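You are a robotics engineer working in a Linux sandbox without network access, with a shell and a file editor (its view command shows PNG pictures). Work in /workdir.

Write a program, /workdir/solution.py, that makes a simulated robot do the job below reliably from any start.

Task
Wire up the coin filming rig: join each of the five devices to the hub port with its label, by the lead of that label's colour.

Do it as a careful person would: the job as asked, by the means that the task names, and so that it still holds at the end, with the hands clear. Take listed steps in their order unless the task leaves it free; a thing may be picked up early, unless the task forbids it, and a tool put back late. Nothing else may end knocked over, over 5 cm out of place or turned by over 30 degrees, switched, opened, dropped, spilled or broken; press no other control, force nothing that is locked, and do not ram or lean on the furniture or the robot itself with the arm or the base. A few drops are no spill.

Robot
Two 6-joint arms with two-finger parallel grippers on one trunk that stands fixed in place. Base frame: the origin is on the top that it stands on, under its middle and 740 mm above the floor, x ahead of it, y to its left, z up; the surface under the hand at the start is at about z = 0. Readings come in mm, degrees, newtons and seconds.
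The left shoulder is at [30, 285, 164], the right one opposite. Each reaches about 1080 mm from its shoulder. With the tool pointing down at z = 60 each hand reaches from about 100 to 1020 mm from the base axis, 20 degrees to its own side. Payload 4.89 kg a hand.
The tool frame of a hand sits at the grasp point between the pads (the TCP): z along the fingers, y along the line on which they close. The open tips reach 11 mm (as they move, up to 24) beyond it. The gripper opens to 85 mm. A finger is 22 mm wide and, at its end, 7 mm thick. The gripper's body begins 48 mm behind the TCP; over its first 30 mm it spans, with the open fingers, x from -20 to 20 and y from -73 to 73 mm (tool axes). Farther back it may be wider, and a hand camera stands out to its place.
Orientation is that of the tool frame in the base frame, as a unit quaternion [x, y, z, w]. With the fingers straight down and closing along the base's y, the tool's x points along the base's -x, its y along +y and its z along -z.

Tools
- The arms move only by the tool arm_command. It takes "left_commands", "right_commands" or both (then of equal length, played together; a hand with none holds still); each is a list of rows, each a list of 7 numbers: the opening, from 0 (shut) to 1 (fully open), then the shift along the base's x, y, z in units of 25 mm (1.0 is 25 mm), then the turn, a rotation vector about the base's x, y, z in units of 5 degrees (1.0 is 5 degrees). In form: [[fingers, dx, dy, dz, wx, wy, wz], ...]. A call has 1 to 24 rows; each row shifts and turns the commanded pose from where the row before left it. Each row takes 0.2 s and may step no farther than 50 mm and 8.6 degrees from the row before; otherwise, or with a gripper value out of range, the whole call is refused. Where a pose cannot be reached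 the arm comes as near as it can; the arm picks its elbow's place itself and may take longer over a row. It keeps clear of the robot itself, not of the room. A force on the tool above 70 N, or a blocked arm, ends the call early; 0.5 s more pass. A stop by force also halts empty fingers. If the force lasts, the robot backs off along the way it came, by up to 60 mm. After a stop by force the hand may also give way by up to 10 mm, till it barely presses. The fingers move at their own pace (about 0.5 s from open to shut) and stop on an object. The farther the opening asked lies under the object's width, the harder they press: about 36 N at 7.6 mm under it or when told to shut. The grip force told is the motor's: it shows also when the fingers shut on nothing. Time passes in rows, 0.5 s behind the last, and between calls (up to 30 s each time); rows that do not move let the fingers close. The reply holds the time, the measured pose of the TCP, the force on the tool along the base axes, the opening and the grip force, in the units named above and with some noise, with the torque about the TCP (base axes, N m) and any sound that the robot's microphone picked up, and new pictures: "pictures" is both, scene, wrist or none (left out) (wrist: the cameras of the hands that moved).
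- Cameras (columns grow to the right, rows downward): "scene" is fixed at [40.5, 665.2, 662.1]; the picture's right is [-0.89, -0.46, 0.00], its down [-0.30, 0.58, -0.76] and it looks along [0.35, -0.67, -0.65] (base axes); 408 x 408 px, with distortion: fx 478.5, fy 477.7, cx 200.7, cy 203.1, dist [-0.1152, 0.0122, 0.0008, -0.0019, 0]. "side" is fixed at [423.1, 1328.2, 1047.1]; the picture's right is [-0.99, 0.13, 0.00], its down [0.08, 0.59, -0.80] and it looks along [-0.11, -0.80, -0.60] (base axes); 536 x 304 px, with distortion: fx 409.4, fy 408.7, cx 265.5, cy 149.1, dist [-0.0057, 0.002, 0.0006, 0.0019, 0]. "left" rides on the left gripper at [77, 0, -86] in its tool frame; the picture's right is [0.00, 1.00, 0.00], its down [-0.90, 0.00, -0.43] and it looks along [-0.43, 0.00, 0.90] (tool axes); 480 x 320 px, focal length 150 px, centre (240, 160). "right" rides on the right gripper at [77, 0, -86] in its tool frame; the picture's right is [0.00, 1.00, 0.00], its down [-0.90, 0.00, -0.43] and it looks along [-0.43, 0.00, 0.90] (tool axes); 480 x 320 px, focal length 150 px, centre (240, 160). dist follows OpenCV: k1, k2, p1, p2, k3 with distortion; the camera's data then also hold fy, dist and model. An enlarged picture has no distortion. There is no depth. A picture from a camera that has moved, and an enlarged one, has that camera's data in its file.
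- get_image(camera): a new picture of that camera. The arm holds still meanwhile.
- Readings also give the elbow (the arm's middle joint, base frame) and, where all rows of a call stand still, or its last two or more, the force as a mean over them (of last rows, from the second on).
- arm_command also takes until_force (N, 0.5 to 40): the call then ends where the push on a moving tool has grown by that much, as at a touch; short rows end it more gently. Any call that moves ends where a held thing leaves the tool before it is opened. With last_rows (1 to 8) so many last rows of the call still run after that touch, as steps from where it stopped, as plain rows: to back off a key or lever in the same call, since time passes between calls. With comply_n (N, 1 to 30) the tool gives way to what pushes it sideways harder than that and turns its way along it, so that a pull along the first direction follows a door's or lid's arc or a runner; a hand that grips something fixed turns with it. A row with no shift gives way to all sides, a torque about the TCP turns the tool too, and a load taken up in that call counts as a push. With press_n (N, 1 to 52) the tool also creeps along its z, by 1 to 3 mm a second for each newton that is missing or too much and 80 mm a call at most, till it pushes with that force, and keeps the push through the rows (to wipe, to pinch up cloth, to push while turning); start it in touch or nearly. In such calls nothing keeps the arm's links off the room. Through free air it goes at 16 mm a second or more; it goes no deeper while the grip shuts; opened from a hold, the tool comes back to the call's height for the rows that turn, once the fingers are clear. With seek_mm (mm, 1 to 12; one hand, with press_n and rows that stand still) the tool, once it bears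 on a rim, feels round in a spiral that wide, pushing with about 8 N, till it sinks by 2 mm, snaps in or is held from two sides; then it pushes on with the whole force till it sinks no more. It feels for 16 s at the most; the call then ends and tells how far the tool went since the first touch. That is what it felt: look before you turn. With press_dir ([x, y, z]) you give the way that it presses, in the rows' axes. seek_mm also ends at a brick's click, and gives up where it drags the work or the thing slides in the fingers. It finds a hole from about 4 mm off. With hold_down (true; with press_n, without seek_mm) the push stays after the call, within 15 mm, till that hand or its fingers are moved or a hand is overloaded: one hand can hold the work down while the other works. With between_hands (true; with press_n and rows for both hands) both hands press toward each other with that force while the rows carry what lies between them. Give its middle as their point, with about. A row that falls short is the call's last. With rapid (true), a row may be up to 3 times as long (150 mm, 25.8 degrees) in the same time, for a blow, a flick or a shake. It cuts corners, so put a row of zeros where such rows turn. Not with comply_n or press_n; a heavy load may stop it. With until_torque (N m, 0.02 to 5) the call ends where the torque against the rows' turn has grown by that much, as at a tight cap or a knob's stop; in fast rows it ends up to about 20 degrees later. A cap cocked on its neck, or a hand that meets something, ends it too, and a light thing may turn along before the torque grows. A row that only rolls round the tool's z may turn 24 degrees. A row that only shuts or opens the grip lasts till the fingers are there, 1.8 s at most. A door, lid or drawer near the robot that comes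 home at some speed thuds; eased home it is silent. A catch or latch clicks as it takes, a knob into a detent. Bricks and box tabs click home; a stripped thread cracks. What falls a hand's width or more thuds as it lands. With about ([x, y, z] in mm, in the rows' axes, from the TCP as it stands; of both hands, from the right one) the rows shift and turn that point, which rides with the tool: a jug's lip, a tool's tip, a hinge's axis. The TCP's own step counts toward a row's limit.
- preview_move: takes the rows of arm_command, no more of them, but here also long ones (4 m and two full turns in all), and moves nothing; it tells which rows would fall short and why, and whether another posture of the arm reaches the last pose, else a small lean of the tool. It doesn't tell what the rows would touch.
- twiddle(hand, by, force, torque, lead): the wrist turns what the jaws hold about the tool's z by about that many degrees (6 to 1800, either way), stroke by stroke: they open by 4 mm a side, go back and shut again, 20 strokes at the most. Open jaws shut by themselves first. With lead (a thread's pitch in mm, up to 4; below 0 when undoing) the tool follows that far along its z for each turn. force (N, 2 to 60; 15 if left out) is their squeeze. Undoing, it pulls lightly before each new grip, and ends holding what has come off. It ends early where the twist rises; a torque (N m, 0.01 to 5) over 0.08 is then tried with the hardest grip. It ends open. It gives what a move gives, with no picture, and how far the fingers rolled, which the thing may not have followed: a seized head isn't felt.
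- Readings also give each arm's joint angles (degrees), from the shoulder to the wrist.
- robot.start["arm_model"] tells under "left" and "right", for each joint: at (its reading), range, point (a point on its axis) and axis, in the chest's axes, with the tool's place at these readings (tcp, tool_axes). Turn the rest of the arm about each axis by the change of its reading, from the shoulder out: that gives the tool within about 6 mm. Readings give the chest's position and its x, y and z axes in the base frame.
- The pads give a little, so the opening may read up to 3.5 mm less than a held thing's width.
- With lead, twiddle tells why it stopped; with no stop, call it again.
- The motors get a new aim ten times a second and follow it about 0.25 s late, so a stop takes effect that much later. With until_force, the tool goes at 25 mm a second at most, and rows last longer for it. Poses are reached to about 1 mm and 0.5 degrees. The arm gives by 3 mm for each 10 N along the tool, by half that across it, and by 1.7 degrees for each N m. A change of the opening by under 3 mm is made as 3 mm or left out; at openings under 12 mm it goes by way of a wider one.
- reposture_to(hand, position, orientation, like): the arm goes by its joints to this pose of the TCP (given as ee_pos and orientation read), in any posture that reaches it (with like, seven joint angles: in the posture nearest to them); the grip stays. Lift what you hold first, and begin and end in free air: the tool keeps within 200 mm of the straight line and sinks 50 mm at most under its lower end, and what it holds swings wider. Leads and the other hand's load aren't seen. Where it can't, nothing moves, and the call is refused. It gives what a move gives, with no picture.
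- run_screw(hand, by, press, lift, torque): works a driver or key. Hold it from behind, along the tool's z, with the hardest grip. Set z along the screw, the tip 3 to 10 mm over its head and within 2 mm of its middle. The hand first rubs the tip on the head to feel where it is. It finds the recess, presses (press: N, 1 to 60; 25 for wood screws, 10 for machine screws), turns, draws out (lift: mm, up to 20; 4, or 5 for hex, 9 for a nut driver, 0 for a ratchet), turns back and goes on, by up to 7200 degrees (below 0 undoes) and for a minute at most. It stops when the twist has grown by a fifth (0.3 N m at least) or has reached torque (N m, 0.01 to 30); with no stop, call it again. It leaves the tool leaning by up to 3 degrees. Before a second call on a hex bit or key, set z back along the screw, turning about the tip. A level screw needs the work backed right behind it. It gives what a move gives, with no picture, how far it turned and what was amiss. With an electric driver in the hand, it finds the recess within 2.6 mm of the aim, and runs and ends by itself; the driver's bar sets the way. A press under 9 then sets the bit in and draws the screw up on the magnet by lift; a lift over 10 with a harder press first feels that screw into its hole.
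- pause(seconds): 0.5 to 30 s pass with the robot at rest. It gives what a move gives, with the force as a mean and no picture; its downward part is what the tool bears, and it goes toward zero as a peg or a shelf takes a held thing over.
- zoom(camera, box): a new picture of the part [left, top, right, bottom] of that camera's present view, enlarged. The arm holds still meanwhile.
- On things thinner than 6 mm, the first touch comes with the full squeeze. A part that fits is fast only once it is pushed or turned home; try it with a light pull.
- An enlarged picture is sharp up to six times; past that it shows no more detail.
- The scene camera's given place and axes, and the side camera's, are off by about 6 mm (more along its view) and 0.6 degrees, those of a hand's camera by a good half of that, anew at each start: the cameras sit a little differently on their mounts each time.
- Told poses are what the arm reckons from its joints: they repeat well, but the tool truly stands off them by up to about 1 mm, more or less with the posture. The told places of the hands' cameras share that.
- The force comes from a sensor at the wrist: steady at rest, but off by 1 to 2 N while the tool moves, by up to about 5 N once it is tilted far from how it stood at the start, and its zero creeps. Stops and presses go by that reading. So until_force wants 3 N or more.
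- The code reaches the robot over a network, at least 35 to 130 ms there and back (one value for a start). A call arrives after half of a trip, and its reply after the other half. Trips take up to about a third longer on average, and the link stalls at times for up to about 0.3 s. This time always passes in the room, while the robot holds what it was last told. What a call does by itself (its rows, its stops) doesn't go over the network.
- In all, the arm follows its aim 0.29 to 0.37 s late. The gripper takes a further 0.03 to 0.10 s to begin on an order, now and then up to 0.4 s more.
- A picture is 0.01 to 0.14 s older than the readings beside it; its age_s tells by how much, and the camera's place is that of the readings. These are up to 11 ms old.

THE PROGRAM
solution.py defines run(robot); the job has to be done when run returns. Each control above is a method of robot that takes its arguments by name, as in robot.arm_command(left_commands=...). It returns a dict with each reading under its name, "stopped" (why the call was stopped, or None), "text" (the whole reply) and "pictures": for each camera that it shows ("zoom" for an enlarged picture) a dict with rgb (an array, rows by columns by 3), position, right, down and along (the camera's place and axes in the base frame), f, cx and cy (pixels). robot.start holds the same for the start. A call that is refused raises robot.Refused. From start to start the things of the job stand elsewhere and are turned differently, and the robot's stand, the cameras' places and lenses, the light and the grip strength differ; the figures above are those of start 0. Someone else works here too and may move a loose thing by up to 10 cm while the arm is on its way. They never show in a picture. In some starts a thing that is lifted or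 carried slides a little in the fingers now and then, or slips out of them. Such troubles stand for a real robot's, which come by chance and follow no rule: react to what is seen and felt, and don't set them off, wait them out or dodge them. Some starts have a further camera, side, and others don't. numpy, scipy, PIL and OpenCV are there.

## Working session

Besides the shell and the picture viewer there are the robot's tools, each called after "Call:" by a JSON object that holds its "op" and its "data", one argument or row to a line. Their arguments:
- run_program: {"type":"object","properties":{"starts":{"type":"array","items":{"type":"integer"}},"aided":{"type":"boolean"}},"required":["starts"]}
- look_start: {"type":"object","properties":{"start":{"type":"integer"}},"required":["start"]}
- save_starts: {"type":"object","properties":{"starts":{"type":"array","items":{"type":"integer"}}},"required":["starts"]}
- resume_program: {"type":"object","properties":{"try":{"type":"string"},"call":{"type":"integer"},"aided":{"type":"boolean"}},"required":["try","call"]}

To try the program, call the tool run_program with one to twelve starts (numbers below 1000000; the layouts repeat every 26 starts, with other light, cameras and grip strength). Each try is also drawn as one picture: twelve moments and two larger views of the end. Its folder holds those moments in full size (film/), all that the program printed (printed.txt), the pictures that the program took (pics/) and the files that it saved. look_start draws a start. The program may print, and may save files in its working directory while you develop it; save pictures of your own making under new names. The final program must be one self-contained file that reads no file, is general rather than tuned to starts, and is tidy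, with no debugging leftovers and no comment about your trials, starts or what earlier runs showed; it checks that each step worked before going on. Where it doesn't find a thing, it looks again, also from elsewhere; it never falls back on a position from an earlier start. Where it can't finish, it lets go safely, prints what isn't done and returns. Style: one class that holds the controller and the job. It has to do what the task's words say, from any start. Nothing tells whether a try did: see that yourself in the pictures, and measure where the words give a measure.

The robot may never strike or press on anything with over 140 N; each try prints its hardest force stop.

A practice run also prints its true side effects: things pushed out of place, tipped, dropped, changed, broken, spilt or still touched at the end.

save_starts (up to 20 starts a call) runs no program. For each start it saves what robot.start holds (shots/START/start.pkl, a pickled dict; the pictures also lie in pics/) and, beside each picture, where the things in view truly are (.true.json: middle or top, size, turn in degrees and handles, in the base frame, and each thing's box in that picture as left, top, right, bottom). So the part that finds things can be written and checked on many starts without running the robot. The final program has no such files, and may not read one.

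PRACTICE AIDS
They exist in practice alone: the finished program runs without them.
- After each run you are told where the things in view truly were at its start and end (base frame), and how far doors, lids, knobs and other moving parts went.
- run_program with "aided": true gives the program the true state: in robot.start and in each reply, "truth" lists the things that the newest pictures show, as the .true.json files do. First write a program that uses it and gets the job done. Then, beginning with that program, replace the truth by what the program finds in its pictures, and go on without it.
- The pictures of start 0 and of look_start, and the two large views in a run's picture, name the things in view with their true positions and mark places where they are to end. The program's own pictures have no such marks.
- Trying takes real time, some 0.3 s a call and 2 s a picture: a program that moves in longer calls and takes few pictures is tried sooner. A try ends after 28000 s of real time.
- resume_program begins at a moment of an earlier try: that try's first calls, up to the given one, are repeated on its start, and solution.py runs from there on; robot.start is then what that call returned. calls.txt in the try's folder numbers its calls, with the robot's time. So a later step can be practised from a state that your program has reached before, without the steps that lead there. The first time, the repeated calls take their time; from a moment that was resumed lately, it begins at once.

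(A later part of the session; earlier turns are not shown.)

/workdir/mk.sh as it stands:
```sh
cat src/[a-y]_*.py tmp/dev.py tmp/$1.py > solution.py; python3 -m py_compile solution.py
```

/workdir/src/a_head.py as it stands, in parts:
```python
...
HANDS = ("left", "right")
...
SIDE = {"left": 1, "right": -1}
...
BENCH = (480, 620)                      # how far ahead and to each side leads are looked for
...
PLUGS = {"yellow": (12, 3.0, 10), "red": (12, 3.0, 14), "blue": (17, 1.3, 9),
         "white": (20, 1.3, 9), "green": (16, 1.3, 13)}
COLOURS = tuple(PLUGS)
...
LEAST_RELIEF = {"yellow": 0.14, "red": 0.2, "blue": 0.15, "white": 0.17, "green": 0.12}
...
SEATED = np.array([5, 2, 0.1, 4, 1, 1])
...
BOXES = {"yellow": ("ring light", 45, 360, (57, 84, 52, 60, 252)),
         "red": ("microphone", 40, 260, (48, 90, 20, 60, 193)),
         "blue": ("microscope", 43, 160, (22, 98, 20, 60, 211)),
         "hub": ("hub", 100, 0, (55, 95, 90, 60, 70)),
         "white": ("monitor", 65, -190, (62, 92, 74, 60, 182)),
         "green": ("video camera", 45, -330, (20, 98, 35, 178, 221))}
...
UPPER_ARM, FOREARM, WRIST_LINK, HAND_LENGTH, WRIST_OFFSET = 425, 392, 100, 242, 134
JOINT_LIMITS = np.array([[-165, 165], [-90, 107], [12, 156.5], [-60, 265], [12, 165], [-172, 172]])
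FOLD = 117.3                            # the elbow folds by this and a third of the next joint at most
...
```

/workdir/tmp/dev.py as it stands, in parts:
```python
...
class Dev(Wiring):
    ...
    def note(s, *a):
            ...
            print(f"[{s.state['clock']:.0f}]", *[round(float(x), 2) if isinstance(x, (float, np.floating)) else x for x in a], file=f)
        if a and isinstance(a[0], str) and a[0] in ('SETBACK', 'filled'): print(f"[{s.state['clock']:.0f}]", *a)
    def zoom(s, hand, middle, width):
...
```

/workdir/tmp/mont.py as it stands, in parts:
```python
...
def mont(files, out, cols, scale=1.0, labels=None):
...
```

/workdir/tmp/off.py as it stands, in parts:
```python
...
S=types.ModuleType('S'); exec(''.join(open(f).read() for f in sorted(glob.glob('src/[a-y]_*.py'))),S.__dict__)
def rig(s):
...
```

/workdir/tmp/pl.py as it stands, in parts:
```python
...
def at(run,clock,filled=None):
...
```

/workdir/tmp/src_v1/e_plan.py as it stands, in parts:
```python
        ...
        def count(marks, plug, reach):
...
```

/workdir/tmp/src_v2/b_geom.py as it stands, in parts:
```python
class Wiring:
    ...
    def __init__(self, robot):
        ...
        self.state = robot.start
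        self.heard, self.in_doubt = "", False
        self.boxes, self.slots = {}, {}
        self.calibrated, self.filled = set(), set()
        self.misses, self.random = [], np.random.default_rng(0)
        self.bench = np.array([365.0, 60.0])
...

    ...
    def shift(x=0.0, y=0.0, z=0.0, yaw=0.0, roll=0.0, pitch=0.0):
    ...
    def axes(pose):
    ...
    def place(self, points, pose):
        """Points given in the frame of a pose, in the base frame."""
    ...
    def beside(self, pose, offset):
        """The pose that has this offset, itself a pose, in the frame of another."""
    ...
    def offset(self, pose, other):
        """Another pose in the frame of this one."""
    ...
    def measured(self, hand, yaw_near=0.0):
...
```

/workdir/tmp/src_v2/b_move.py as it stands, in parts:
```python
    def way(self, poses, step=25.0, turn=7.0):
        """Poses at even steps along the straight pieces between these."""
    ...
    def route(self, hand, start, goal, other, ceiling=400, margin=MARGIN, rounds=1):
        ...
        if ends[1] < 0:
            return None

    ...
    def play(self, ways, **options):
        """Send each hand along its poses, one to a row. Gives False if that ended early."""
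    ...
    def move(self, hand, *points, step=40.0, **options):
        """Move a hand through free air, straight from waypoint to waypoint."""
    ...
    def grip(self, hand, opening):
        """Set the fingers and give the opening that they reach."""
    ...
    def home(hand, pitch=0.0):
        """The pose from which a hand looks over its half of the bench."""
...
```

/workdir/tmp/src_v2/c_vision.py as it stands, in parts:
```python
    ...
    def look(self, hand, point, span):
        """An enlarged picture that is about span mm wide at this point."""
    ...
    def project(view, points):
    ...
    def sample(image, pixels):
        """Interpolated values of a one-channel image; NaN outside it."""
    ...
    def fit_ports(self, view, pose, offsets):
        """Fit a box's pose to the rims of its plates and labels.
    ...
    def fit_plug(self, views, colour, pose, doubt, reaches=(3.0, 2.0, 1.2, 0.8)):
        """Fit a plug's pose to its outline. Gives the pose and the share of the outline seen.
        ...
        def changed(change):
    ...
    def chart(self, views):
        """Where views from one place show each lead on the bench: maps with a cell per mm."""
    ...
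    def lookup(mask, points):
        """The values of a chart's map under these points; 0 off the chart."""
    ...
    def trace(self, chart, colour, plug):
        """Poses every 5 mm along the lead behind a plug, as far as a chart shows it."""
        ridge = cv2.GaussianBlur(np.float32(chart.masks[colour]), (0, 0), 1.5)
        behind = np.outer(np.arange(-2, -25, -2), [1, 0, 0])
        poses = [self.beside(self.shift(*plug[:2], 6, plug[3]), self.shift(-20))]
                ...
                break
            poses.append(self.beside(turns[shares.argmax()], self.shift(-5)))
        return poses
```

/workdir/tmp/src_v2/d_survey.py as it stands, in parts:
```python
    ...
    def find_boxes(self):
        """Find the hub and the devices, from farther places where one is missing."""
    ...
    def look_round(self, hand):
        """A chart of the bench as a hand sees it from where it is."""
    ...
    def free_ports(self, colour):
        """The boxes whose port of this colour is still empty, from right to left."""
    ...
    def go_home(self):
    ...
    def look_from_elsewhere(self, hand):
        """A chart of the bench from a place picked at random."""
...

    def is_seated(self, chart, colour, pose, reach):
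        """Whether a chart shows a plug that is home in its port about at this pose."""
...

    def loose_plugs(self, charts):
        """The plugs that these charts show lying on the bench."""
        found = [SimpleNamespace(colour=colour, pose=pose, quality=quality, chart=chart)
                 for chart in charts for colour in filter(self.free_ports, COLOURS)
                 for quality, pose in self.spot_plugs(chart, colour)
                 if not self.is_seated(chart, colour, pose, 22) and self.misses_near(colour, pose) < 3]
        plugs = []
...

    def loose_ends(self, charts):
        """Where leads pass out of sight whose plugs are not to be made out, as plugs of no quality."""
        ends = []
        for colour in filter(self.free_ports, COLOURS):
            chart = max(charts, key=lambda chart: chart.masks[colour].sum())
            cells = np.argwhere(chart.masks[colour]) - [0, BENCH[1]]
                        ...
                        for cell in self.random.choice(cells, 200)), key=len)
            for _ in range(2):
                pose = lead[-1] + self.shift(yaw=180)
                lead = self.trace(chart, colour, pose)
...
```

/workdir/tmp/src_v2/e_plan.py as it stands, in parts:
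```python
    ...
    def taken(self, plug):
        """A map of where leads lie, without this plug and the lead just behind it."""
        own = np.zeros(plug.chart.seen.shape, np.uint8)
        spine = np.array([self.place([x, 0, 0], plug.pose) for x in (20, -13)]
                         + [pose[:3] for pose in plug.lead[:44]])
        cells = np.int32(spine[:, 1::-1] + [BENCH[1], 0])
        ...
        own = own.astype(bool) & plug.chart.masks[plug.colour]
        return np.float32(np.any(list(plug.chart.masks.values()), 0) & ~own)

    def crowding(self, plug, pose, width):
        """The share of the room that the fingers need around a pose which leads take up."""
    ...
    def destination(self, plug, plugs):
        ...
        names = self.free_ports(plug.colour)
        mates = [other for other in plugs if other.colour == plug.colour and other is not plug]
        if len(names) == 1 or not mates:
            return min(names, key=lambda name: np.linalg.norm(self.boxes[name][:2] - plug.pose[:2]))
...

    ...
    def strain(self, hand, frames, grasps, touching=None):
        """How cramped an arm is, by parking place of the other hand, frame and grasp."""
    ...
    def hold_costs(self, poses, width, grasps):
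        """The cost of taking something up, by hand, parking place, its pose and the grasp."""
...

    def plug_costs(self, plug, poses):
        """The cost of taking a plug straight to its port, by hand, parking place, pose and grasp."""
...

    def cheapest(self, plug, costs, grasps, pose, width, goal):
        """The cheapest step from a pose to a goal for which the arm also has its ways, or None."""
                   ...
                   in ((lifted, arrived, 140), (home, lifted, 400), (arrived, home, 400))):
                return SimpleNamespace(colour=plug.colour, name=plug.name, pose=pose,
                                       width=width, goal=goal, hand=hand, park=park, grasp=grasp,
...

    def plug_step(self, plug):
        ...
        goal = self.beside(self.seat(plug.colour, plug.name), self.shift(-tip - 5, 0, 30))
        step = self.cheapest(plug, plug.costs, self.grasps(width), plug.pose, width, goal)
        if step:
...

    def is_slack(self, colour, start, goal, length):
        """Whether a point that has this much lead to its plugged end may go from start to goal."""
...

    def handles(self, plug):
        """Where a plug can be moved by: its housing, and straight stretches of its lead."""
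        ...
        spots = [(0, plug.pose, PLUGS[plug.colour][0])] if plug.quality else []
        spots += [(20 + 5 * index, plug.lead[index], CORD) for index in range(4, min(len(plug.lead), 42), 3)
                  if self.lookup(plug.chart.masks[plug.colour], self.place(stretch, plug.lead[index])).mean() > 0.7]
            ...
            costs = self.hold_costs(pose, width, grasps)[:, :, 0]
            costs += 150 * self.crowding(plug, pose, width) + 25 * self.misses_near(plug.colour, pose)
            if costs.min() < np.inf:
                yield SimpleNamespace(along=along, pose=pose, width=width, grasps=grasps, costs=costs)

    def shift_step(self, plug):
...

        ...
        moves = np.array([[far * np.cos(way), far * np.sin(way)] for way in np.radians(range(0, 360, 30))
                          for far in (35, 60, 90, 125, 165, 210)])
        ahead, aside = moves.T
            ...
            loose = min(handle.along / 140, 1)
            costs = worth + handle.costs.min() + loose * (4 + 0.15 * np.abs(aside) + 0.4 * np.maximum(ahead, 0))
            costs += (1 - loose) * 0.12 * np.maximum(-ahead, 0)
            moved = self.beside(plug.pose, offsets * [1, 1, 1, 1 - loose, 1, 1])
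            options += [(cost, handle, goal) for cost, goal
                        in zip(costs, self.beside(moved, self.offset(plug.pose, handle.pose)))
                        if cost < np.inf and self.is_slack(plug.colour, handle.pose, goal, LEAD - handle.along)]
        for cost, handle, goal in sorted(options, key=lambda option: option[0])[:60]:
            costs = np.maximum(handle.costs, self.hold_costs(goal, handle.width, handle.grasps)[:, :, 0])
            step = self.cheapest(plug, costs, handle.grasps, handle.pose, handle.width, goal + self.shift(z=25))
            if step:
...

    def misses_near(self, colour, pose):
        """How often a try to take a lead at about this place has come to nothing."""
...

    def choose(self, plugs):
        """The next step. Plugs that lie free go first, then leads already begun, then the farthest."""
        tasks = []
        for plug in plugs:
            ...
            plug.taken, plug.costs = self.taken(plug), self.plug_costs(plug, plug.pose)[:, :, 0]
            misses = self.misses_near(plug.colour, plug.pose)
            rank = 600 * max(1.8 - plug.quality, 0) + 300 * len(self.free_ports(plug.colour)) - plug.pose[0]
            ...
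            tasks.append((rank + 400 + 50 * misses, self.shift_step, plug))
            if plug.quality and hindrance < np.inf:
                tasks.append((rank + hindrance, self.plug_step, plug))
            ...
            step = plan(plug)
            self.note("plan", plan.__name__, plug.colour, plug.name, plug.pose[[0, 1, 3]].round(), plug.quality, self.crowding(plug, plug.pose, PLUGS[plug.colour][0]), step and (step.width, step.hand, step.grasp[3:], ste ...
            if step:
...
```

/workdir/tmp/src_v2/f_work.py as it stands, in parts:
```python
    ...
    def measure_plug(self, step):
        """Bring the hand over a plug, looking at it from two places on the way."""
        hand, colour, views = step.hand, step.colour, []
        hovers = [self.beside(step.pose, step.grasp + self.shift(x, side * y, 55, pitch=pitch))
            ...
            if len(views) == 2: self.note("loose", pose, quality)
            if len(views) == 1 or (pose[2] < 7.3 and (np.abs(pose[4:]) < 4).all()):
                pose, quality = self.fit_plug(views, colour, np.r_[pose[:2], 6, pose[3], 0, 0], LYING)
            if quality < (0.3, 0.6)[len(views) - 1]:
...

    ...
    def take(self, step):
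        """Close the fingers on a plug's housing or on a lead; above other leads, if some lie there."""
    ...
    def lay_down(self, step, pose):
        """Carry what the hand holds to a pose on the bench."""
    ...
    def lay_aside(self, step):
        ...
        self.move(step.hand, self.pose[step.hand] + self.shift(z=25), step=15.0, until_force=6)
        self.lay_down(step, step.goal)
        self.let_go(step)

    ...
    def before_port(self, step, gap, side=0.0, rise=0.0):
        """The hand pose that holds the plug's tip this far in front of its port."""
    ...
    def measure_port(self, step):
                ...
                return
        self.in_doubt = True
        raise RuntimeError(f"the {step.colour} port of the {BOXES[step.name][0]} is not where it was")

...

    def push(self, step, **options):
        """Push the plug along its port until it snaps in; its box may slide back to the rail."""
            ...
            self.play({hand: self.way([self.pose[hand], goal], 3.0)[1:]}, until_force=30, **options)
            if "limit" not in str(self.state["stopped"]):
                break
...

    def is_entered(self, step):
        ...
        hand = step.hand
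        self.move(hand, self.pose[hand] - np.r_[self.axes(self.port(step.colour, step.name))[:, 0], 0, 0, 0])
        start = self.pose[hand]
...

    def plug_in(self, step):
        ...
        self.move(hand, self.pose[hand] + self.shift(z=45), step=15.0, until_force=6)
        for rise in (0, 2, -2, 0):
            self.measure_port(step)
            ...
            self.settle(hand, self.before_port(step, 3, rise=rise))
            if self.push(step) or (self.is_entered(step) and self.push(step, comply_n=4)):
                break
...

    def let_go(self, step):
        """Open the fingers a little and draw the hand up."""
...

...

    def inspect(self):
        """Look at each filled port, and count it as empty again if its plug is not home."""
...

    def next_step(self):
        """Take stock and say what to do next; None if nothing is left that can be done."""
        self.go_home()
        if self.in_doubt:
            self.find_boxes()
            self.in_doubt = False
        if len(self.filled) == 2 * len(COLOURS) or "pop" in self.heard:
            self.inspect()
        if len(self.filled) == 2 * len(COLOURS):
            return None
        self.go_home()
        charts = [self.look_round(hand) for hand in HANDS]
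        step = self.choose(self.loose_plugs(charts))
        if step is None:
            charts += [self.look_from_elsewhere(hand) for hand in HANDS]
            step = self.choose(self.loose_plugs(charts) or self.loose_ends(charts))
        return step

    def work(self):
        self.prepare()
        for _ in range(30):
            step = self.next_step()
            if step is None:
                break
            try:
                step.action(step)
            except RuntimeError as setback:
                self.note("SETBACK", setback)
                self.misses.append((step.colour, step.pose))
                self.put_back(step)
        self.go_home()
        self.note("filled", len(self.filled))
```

```bash
cd /workdir && cat > tmp/ed.py <<'EOF'
import glob
def _find(a):
    fs=[f for f in sorted(glob.glob('/workdir/src/*.py')) if a in open(f).read()]
    if len(fs)!=1 or open(fs[0]).read().count(a)!=1: print('!! FAILED',len(fs),repr(a[:70])); return None
    return fs[0]
def sub(a,b):
    f=_find(a)
    if f: s=open(f).read(); open(f,'w').write(s.replace(a,b))
def between(a,b,new):
    f=_find(a)
    if f:
        s=open(f).read(); i=s.index(a)
        if b and b not in s[i:]: print('!! FAILED end',b); return
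        j=s.index(b,i) if b else len(s); open(f,'w').write(s[:i]+new+s[j:])
EOF
cat > tmp/p.py <<'EOF'
from ed import *
sub('[12, 156.5]','[12, 156]')
sub('''        self.calibrated, self.filled = set(), set()
''','''        self.calibrated, self.filled, self.ajar, self.pressed = set(), set(), set(), set()
''')
between('    def is_seated(','    def loose_plugs(','''    def seats_seen(self, chart, colour):
        """Where on a chart the plugs of a colour show that are in their ports."""
        eye = chart.views[0].eye
        seats = [self.seat(*port) for port in self.filled if port[0] == colour]
        return [np.r_[eye + (seat[:3] - eye) * (eye[2] - 6) / (eye[2] - seat[2]), seat[3:]] for seat in seats]

    @staticmethod
    def unlikeness(pose, other):
        """How far apart two poses are, with a half turn counting as 90 mm."""
        return np.linalg.norm(pose[:2] - other[:2]) + abs((pose[3] - other[3] + 180) % 360 - 180) / 2

''')
sub('''if not self.is_seated(chart, colour, pose, 22) and self.misses_near(colour, pose) < 3]''',
'''if all(self.unlikeness(pose, seat) > 26 for seat in self.seats_seen(chart, colour))
                 and self.misses_near(colour, pose) < 3]''')
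sub('"""Where leads pass out of sight whose plugs are not to be made out, as plugs of no quality."""','"""Where the leads that are still to be plugged in pass out of sight, as plugs of no quality."""')
between('''            for _ in range(2):
                pose = lead[-1]''',None,'''            poses = []
            for _ in range(2):
                poses.append(lead[-1] + self.shift(yaw=180))
                lead = self.trace(chart, colour, poses[-1])
            for seat in self.seats_seen(chart, colour):
                poses = [max(poses, key=lambda pose: self.unlikeness(pose, seat))]
            ends += [SimpleNamespace(colour=colour, pose=pose, quality=0, chart=chart) for pose in poses]
        return ends

    def  inspect(self):
        """Look which ports hold a plug, and which of these plugs are not home."""
        self.find_boxes()
        top = np.mgrid[-11:4:2, -3:4:2, 6:7].reshape(3, -1).T
        for name, box in self.boxes.items():
            slots = self.slots if name == "hub" else {name: 0}
            view = self.look(HANDS[int(box[1] < 0)], box, 215)
            pose, quality, _ = self.fit_ports(view, box, slots.values())
            if quality > 0.6:
                self.boxes[name] = pose
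            for colour in slots:
                port, seat, likeness = (colour, name), self.seat(colour, name), self.likeness(view.rgb, colour)
                relief = self.sample(likeness, self.project(view, self.place(top, seat))) - np.median(likeness)
                out = -self.offset(seat, self.fit_plug([view], colour, seat, SEATED)[0])[0]
                self.note("inspect", *port, quality, np.mean(relief > LEAST_RELIEF[colour]), out)
                if np.mean(relief > LEAST_RELIEF[colour]) < (0.35 if port in self.filled else 0.8):
                    self.filled.discard(port)
                    self.ajar.discard(port)
                elif port not in self.filled or (out > 1.8 and port not in self.pressed):
                    self.filled.add(port)
                    self.ajar.add(port)
        self.heard, self.in_doubt = "", False

''')
sub('''        return np.float32(np.any(list(plug.chart.masks.values()), 0) & ~own)
''','''        taken = np.float32(np.any(list(plug.chart.masks.values()), 0) & ~own)
        for port in self.filled:
            stub = self.place([[0, 0, 0], [-55, 0, 0]], self.port(*port))
            cv2.polylines(taken, [np.int32(stub[:, 1::-1] + [BENCH[1], 0])], False, 2, 14)
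        return taken
''')
sub('and the lead just behind it."""','''and the lead just behind it.

        Plugs in their ports count double, since they stand higher.
        """''')
between('    def plug_costs(','    def cheapest(','''    def port_costs(self, plug):
        """The cost of holding a plug at its port, by hand, parking place, its one pose and the grasp."""
        width, _, tip = PLUGS[plug.colour]
        seat = self.seat(plug.colour, plug.name)
        frames = self.beside(seat, [self.shift(), self.shift(-tip - 5), self.shift(-tip - 5, 0, 30)])
        return np.array([self.strain(hand, frames, self.grasps(width), plug.name).max(1, keepdims=True)
                         - SIDE[hand] * seat[1] / 100 for hand in HANDS])

    def plug_costs(self, plug, poses):
        """The cost of taking a plug straight to its port, by hand, parking place, pose and grasp."""
        width = PLUGS[plug.colour][0]
        return self.port_costs(plug) + self.hold_costs(poses, width, self.grasps(width))

''')
sub('def cheapest(self, plug,','def cheapest(self, action, plug,')
between('                return SimpleNamespace(colour=plug.colour, name','        return None','''                return SimpleNamespace(action=action, colour=plug.colour, name=plug.name, pose=pose, width=width,
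                                       goal=goal, hand=hand, park=park, grasp=grasp, held=None)
''')
between('        step = self.cheapest(plug, plug.costs','    def is_slack','''        return self.cheapest(self.plug_in, plug, plug.costs, self.grasps(width), plug.pose, width, goal)

    def press_step(self, colour, name):
        """A step that presses home a plug which stands out of its port, or None."""
        plug, width = SimpleNamespace(colour=colour, name=name), PLUGS[colour][0]
        pose, grasps = self.beside(self.seat(colour, name), self.shift(-3)), self.grasps(width)
        costs = self.port_costs(plug)[:, :, 0] + 0.3 * np.abs(grasps[:, 5] + 15)
        return self.cheapest(self.press_again, plug, costs, grasps, pose, width, pose + self.shift(z=45))

''')
sub('min(len(plug.lead), 42), 3)','min(len(plug.lead), 70), 3)')
sub('''+ 25 * self.misses_near(plug.colour, pose)
''','''+ 25 * self.misses_near(plug.colour, pose)
            costs += 0.2 * max(along - 220, 0)
''')
sub('for far in (35, 60,','for far in (60,')
sub('''            moved = self.beside(plug.pose, offsets *''','''            frame = plug.pose + self.shift(yaw=loose * (handle.pose[3] - plug.pose[3]))
            moved = self.beside(frame, offsets *''')
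sub('self.offset(plug.pose, handle.pose))','self.offset(frame, handle.pose))')
between('            step = self.cheapest(plug, costs, handle','                return step','''            step = self.cheapest(self.lay_aside, plug, costs, handle.grasps, handle.pose, handle.width,
                                 goal + self.shift(z=25))
            if step:
''')
sub('for cost, handle, goal in sorted(options','for _, handle, goal in sorted(options')
between('    def misses_near(','        tasks = []','''    def misses_near(self, colour, pose, reach=15):
        """How often a lead has been gone for at about this place without ending in a port."""
        return sum(colour == other and np.linalg.norm(place[:2] - pose[:2]) < reach for other, place in self.misses)

    def would_cover(self, plug, plugs):
        """Whether a lead would come to lie over another plug once this one is in its port."""
        seat = self.seat(plug.colour, plug.name)
        line = self.way([seat, self.beside(seat, self.shift(-55)), plug.lead[:30][-1]], 10)
        return any(cdist(line[:, :2], [other.pose[:2]]).min() < 34
                   for other in plugs if other is not plug and other.quality)

    def choose(self, plugs):
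        """The next step. A lead that is begun goes first, then the farthest, so that none gets buried."""
''')
between('            misses = self.misses_near(plug.colour, plug.pose)','            if plug.quality and hindrance','''            rank = (1500 * len(self.free_ports(plug.colour)) - 3 * np.mean(plug.lead[:40], 0)[0]
                    + 450 * self.would_cover(plug, plugs) + 300 * max(1.8 - plug.quality, 0)
                    + 100 * self.misses_near(plug.colour, plug.pose, np.inf))
            hindrance = (2500 * self.crowding(plug, plug.pose, PLUGS[plug.colour][0])
                         + 300 * self.misses_near(plug.colour, plug.pose) + 12 * max(plug.costs.min() - 20, 0))
            tasks.append((rank + 400, self.shift_step, plug))
''')
sub('round(step.cost), ','')
sub('''plug.colour and other is not plug]''','''plug.colour and other is not plug
                 and bool(other.quality) == bool(plug.quality)]''')
sub('hand, colour, views = step.hand, step.colour, []','hand, colour, level, views = step.hand, step.colour, step.pose[2], []')
sub('pose[2] < 7.3 and','pose[2] < level + 1.3 and')
sub('np.r_[pose[:2], 6, pose[3], 0, 0]','np.r_[pose[:2], level, pose[3], 0, 0]')
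sub('''        self.lay_down(step, step.goal)
''','''        self.lay_down(step, step.goal - self.shift(z=25))
        self.misses.append((step.colour, step.pose))
''')
sub('''        self.in_doubt = True
        raise RuntimeError(f"the {step.colour} port of''','''        raise RuntimeError(f"the {step.colour} port of''')
between('    def push(','            if "limit" not in','''    def push(self, step, slowly=False, **options):
        """Push the plug along its port, and tell if it snapped in. Its box may slide back to the rail."""
        hand, port, before = step.hand, self.port(step.colour, step.name), len(self.heard)
        far = 17 if slowly else max(self.bench[0] - port[0], 0) + PLUGS[step.colour][2] + 25
        goal = self.pose[hand] + far * self.shift(*self.axes(port)[:, 0])
        for _ in range(4):
            rows = self.way([self.pose[hand], goal], 0.75 if slowly else 3.0)[1:]
            self.play({hand: rows}, until_force=35 if slowly else 30, **options)
''')
sub('np.r_[self.axes(self.port(step.colour, step.name))[:, 0], 0, 0, 0]','self.shift(*self.axes(self.port(step.colour, step.name))[:, 0])')
sub('for rise in (0, 2, -2, 0):','for rise in (0, 1.5, -1.5):')
between('            if self.push(step) or (self.is_entered','    def let_go(','''            snapped = self.push(step)
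            if snapped or self.is_entered(step):
                return self.drive_home(step, snapped)
            self.move(hand, self.before_port(step, 5, rise=rise), self.before_port(step, 5, rise=30), step=10.0)
        raise RuntimeError(f"the {colour} plug does not go into the {BOXES[name][0]}")

    def drive_home(self, step, snapped):
        """Push a plug that has entered its port on slowly, unless it has snapped in; then let go."""
        port = step.colour, step.name
        snapped = snapped or self.push(step, True) or self.push(step, True, comply_n=4)
        slid = self.offset(self.seat(*port), self.beside(self.measured(step.hand), step.held))
        self.move_box(*port, self.beside(self.port(*port), self.shift(max(slid[0] - 1, 0), slid[1])))
        self.filled.add(port)
        if not snapped:
            self.in_doubt = True
            if port not in self.pressed:
                self.ajar.add(port)
        self.let_go(step)

    def press_again(self, step):
        """Take a plug that stands out of its port, and push it home."""
        self.ajar.discard((step.colour, step.name))
        self.pressed.add((step.colour, step.name))
        self.take(step)
        self.drive_home(step, self.push(step))

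''')
between('    def inspect(',None,'''    def next_step(self):
        """Take stock and say what to do next; None if nothing is to be seen that can be done."""
        self.go_home()
        if self.in_doubt or "pop" in self.heard or not any(map(self.free_ports, COLOURS)):
            self.inspect()
            self.go_home()
        step = next(filter(None, (self.press_step(*port) for port in sorted(self.ajar))), None)
        if step or not any(map(self.free_ports, COLOURS)):
            return step
        charts = [self.look_round(hand) for hand in HANDS]
        plugs = self.loose_plugs(charts)
        begun = {colour for colour in COLOURS if len(self.free_ports(colour)) == 1}
        if begun <= {plug.colour for plug in plugs}:
            step = self.choose(plugs)
        if step is None:
            charts += [self.look_from_elsewhere(hand) for hand in HANDS]
            step = self.choose(self.loose_plugs(charts) + self.loose_ends(charts))
        return step

    def undone(self):
        """The ports that have no plug home in them."""
        return [(colour, name) for colour in COLOURS for name in (colour, "hub")
                if (colour, name) not in self.filled - self.ajar]

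    def attempt(self, action, *arguments):
        """Do something, and tell whether it went without a setback."""
        try:
            action(*arguments)
        except (RuntimeError, self.robot.Refused) as setback:
            self.note("SETBACK", setback)
            self.in_doubt = True
            return False
        return True

    def rise(self):
        """Open the fingers and draw each hand straight up."""
        for hand in HANDS:
            self.grip(hand, max(self.state[hand + "_opening"], 27))
            if self.pose[hand][2] < 200:
                self.move(hand, self.pose[hand] + self.shift(z=40), step=15.0, until_force=15)

    def clear_hands(self):
        """Bring both hands up and away from the rig."""
        for _ in range(3):
            if self.attempt(self.go_home):
                return
            self.attempt(self.rise)

    def advance(self):
        """Take the next step; after a setback, put down what is held."""
        step = self.next_step()
        if step:
            self.idle = 0
            if not self.attempt(step.action, step):
                self.misses.append((step.colour, step.pose))
                self.put_back(step)

    def work(self):
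        """Do the job, and say what is left of it."""
        if any(self.attempt(self.prepare) for _ in range(3)):
            self.in_doubt = False
            for _ in range(50):
                self.idle += 1
                if not self.attempt(self.advance):
                    self.clear_hands()
                if self.idle >= (4 if self.undone() or self.in_doubt else 1):
                    break
        self.clear_hands()
        self.note("filled", 10 - len(self.undone()))
        for colour, name in self.undone():
            print(f"Not done: the {colour} lead is not plugged into the {BOXES[name][0]}.")

''')
sub('def  inspect','def inspect')
sub('self.heard, self.in_doubt = "", False\n        self.boxes','self.heard, self.in_doubt, self.idle = "", False, 0\n        self.boxes')
s=open('/workdir/tmp/dev.py').read()
s=s.replace("""print(f"[{s.state['clock']:.0f}]", *a)""","""print(f"{s.state['clock']:.0f}", str(a[1])[4:30] if a[0] == 'SETBACK' else a, end='; ')""")
open('/workdir/tmp/dev.py','w').write(s)
EOF
cd tmp && python3 p.py; cd ..; sh mk.sh x4; python3 tmp/pl.py 025_start1 800 "[(c,n) for c in S.COLOURS for n in (c,'hub') if (c,n)!=('white','hub')]" 2>&1 | tail -8 | cut -c1-250; grep -n "step.goal\|\.goal" src/*.py | cut -c1-120
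```

```text
0.8772521018981934 [('white', array([354.,  10., -85.]), np.float64(1.89))]
plan shift_step white hub [354.  10. -85.] 1.8899272422532778 0.0 None
0.9995174407958984
white [354.  10. -85.] inf None 1.1
ends [('white', array([228.,  67.,  91.]))] 0.5574288368225098
src/e_plan.py:200:            self.note("plan", plan.__name__, plug.colour, plug.name, plug.pose[[0, 1, 3]].round(), plu
src/f_work.py:73:        self.lay_down(step, step.goal - self.shift(z=25))
```

```bash
cd /workdir && cat > tmp/t3.py <<'EOF'
import sys; sys.path.insert(0,'tmp')
from pl import *
from tops import top
w,L=at('025_start1',800,[(c,n) for c in S.COLOURS for n in (c,'hub') if (c,n)!=('white','hub')])
ch=[w.chart(L[:4]),w.chart(L[4:])]; plugs=w.loose_plugs(ch)+w.loose_ends(ch); w.choose(plugs)
ims=[]
for p in plugs:
    print(len(p.lead),[ (h.along,h.pose[:2].round(),h.costs.min().round()) for h in w.handles(p)])
    im=top(w,p.chart.views,x0=140,x1=400,y0=-150,y1=200,s=1.8)
    m=p.chart.masks['white'][140:400,620-150:620+200][::-1,::-1]; m=cv2.resize(np.uint8(m),None,fx=1.8,fy=1.8,interpolation=0)>0
    im[m[:im.shape[0],:im.shape[1]]]=(255,0,255)
    for q in p.lead: cv2.circle(im,(int((200-q[1])*1.8),int((400-q[0])*1.8)),2,(0,0,0),-1)
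    ims.append(im)
mont(ims,'tmp/m1.png',2,1)
EOF
python3 tmp/t3.py | cut -c1-400
```

```text
plan shift_step white hub [354.  10. -85.] 1.8899272422532778 0.0 None
plan shift_step white hub [228.  70.  90.] 0 0.044896465 (5, 'right', array([0., 0., 0.]), array([270., 286.]), array([276., -49., 117.]), array([ 301., -103.,  117.]))
1 []
48 [(40, array([234.,  30.]), np.float64(-0.0)), (55, array([241.,  17.]), np.float64(-0.0)), (70, array([249.,   5.]), np.float64(-0.0)), (85, array([255.,  -9.]), np.float64(-0.0)), (100, array([262., -22.]), np.float64(-0.0)), (115, array([269., -36.]), np.float64(-0.0)), (130, array([276., -49.]), np.float64(-0.0)), (145, array([282., -62.]), np.float64(5.0)), (160, array([289., -76.]), np.flo
```

View /workdir/tmp/m1.png

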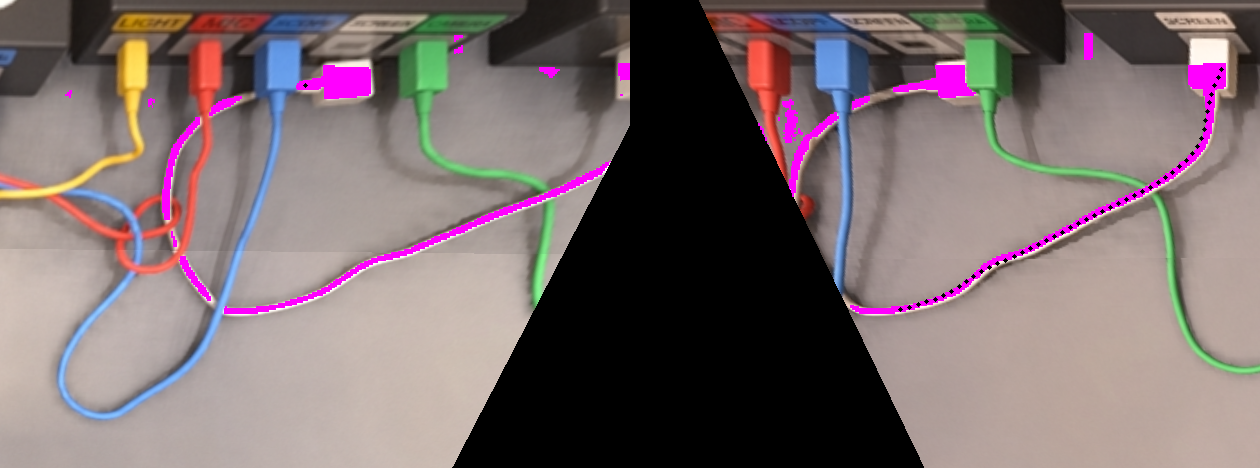

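```bash
cd /workdir && cat > tmp/p.py <<'EOF'
from ed import *
between('        behind = np.outer(np.arange(-2, -25, -2)','            poses.append(self.beside(turns','''        behind = np.outer(np.arange(-2, -50, -2), [1, 0, 0])
        poses = [self.beside(self.shift(*plug[:2], 6, plug[3]), self.shift(-20))]
        while len(poses) < 110:
            turns = [poses[-1] + self.shift(yaw=yaw) for yaw in (0, -4, 4, -9, 9, -15, 15, -22, 22)]
            near, far = np.split(self.lookup(ridge, np.array([self.place(behind, turn) for turn in turns])), 2, 1)
            shares = near.mean(1) if near.mean(1).max() > 0.25 else 0.7 * far.mean(1)
            if shares.max() < 0.25:
                break
''')
sub('as far as a chart shows it."""','as far as a chart shows it, over small gaps."""')
sub('''    @staticmethod
    def middle(view):''','''    @staticmethod
    def widened(chart, charts):
        """A chart with what it doesn't show filled in from others."""
        masks, seen = chart.masks, chart.seen
        for other in charts:
            masks = {colour: mask | (other.masks[colour] & ~seen) for colour, mask in masks.items()}
            seen = seen | other.seen
        return SimpleNamespace(views=chart.views, masks=masks, seen=seen)

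    @staticmethod
    def middle(view):''')
sub('quality=quality, chart=chart)','quality=quality, chart=self.widened(chart, charts))')
sub('chart = max(charts, key=lambda chart: chart.masks[colour].sum())','chart = self.widened(max(charts, key=lambda chart: chart.masks[colour].sum()), charts)')
EOF
cd tmp && python3 p.py; cd ..; sh mk.sh x4; python3 tmp/t3.py | cut -c1-200;  python3 tmp/pl.py 025_start7 519 "[(c,n) for c in S.COLOURS for n in (c,'hub') if (c,n)!=('red','hub')]" 2>&1 | tail -8 | cut -c1-250; for s in 17 7; do python3 tmp/pl.py 025_start$s 45 '[]' | sed -n 2p | cut -c1-200; done
```

```text
plan shift_step white hub [354.  10. -85.] 1.8899272422532778 0.0 (5, 'left', array([ 0.,  0., 20.]), array([ 270., -286.]), array([237.,  24., 113.]), array([321.,  58., 113.]))
81 [(130, array([289., 106.]), np.float64(56.0)), (175, array([247.,  92.]), np.float64(22.0)), (235, array([233.,  38.]), np.float64(6.0)), (250, array([237.,  24.]), np.float64(16.0)), (265, array([
72 [(40, array([298., 108.]), np.float64(67.0)), (100, array([242.,  89.]), np.float64(21.0)), (160, array([233.,  33.]), np.float64(-0.0)), (190, array([248.,   7.]), np.float64(-0.0)), (205, array([
0.8990368843078613 [('red', array([402., 212.,  77.]), np.float64(1.8))]
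plan shift_step red hub [402. 212.  77.] 1.7961992082141696 0.7798873 (5, 'left', array([0., 0., 0.]), array([ 270., -286.]), array([351., 148.,  31.]), array([300., 196.,  45.]))
1.372215747833252
Traceback (most recent call last):
  File "/workdir/tmp/pl.py", line 16, in <module>
    t=time.time(); st=w.shift_step(p); print(p.colour,p.pose[[0,1,3]].round(),p.costs.min().round(),st and (st.width,st.hand,st.grasp[3:],round(st.cost),st.pose[[0,1,3]].round(),st.goal[[0,1,3]].round()),round(time.time()-t,1))
                                                                                                                                                ^^^^^^^
AttributeError: 'types.SimpleNamespace' object has no attribute 'cost'
plan plug_step yellow hub [306. 315. 101.] 2.399999976158142 0.0074633136 (12, 'left', array([  0.,   0., -15.]), array([ 270., -286.]), array([306., 315., 101.]), array([338.,  37.,  -1.]))
plan plug_step white white [ 327. -368.  -92.] 2.346377485040305 0.002862926 (20, 'right', array([  0.,   0., -15.]), array([270., 286.]), array([ 327., -368.,  -92.]), array([ 388., -230.,    1.]))Traceback (most recent call last):
  File "/workdir/tmp/pl.py", line 16, in <module>
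    t=time.time(); st=w.shift_step(p); print(p.colour,p.pose[[0,1,3]].round(),p.costs.min().round(),st and (st.width,st.hand,st.grasp[3:],round(st.cost),st.pose[[0,1,3]].round(),st.goal[[0,1,3]].round()),round(time.time()-t,1))
                                                                                                                                                ^^^^^^^
AttributeError: 'types.SimpleNamespace' object has no attribute 'cost'
Traceback (most recent call last):
  File "/workdir/tmp/pl.py", line 16, in <module>
    t=time.time(); st=w.shift_step(p); print(p.colour,p.pose[[0,1,3]].round(),p.costs.min().round(),st and (st.width,st.hand,st.grasp[3:],round(st.cost),st.pose[[0,1,3]].round(),st.goal[[0,1,3]].round()),round(time.time()-t,1))
                                                                                                                                                ^^^^^^^
AttributeError: 'types.SimpleNamespace' object has no attribute 'cost'
```

```bash
cd /workdir && cat > tmp/p.py <<'EOF'
from ed import *
sub('''            costs = worth + handle.costs.min() + loose * (4 + 0.15 * np.abs(aside) + 0.4 * np.maximum(ahead, 0))
            costs += (1 - loose) * 0.12 * np.maximum(-ahead, 0)
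''','''            costs = worth + handle.costs.min() + 4 * loose + (1 - loose) * 0.12 * np.maximum(-ahead, 0)
            costs += max(loose, (handle.along / 140) ** 2) * (0.15 * np.abs(aside) + 0.4 * np.maximum(ahead, 0))
''')
EOF
cd tmp && python3 p.py; cd ..; sed -i 's/round(st.cost),//' tmp/pl.py; sh mk.sh x4; python3 tmp/t3.py | head -1 | cut -c1-200; cat > tmp/n.sh <<'EOF'
# n.sh RUNDIR [all] : condensed notes
f() { sed 's/array//g; s/stopped in row \([0-9]*\) ([a-z ]*): /r\1 /; s/the force on the tool changed.*/F/; s/  */ /g; s/np.float64//g; s/(\[/[/g; s/\])/]/g; s/\. / /g; s/\.\]/]/g; s/\.,/,/g; s/\[ /[/g; s/plan //; s/_step//; s/.\(left\|right\).,/\1/; s/,//g' runs/$1/notes.txt | cut -c1-150; }
if [ -n "$2" ]; then f $1; else f $1 | grep -vE "loose|\] plug \[|slip|\] port|pushed.*snap|inspect"; fi
EOF
```

```text
plan shift_step white hub [354.  10. -85.] 1.8899272422532778 0.0 (5, 'left', array([0., 0., 0.]), array([ 270., -286.]), array([247.,  92.,  30.]), array([140., -89.,  30.]))
```

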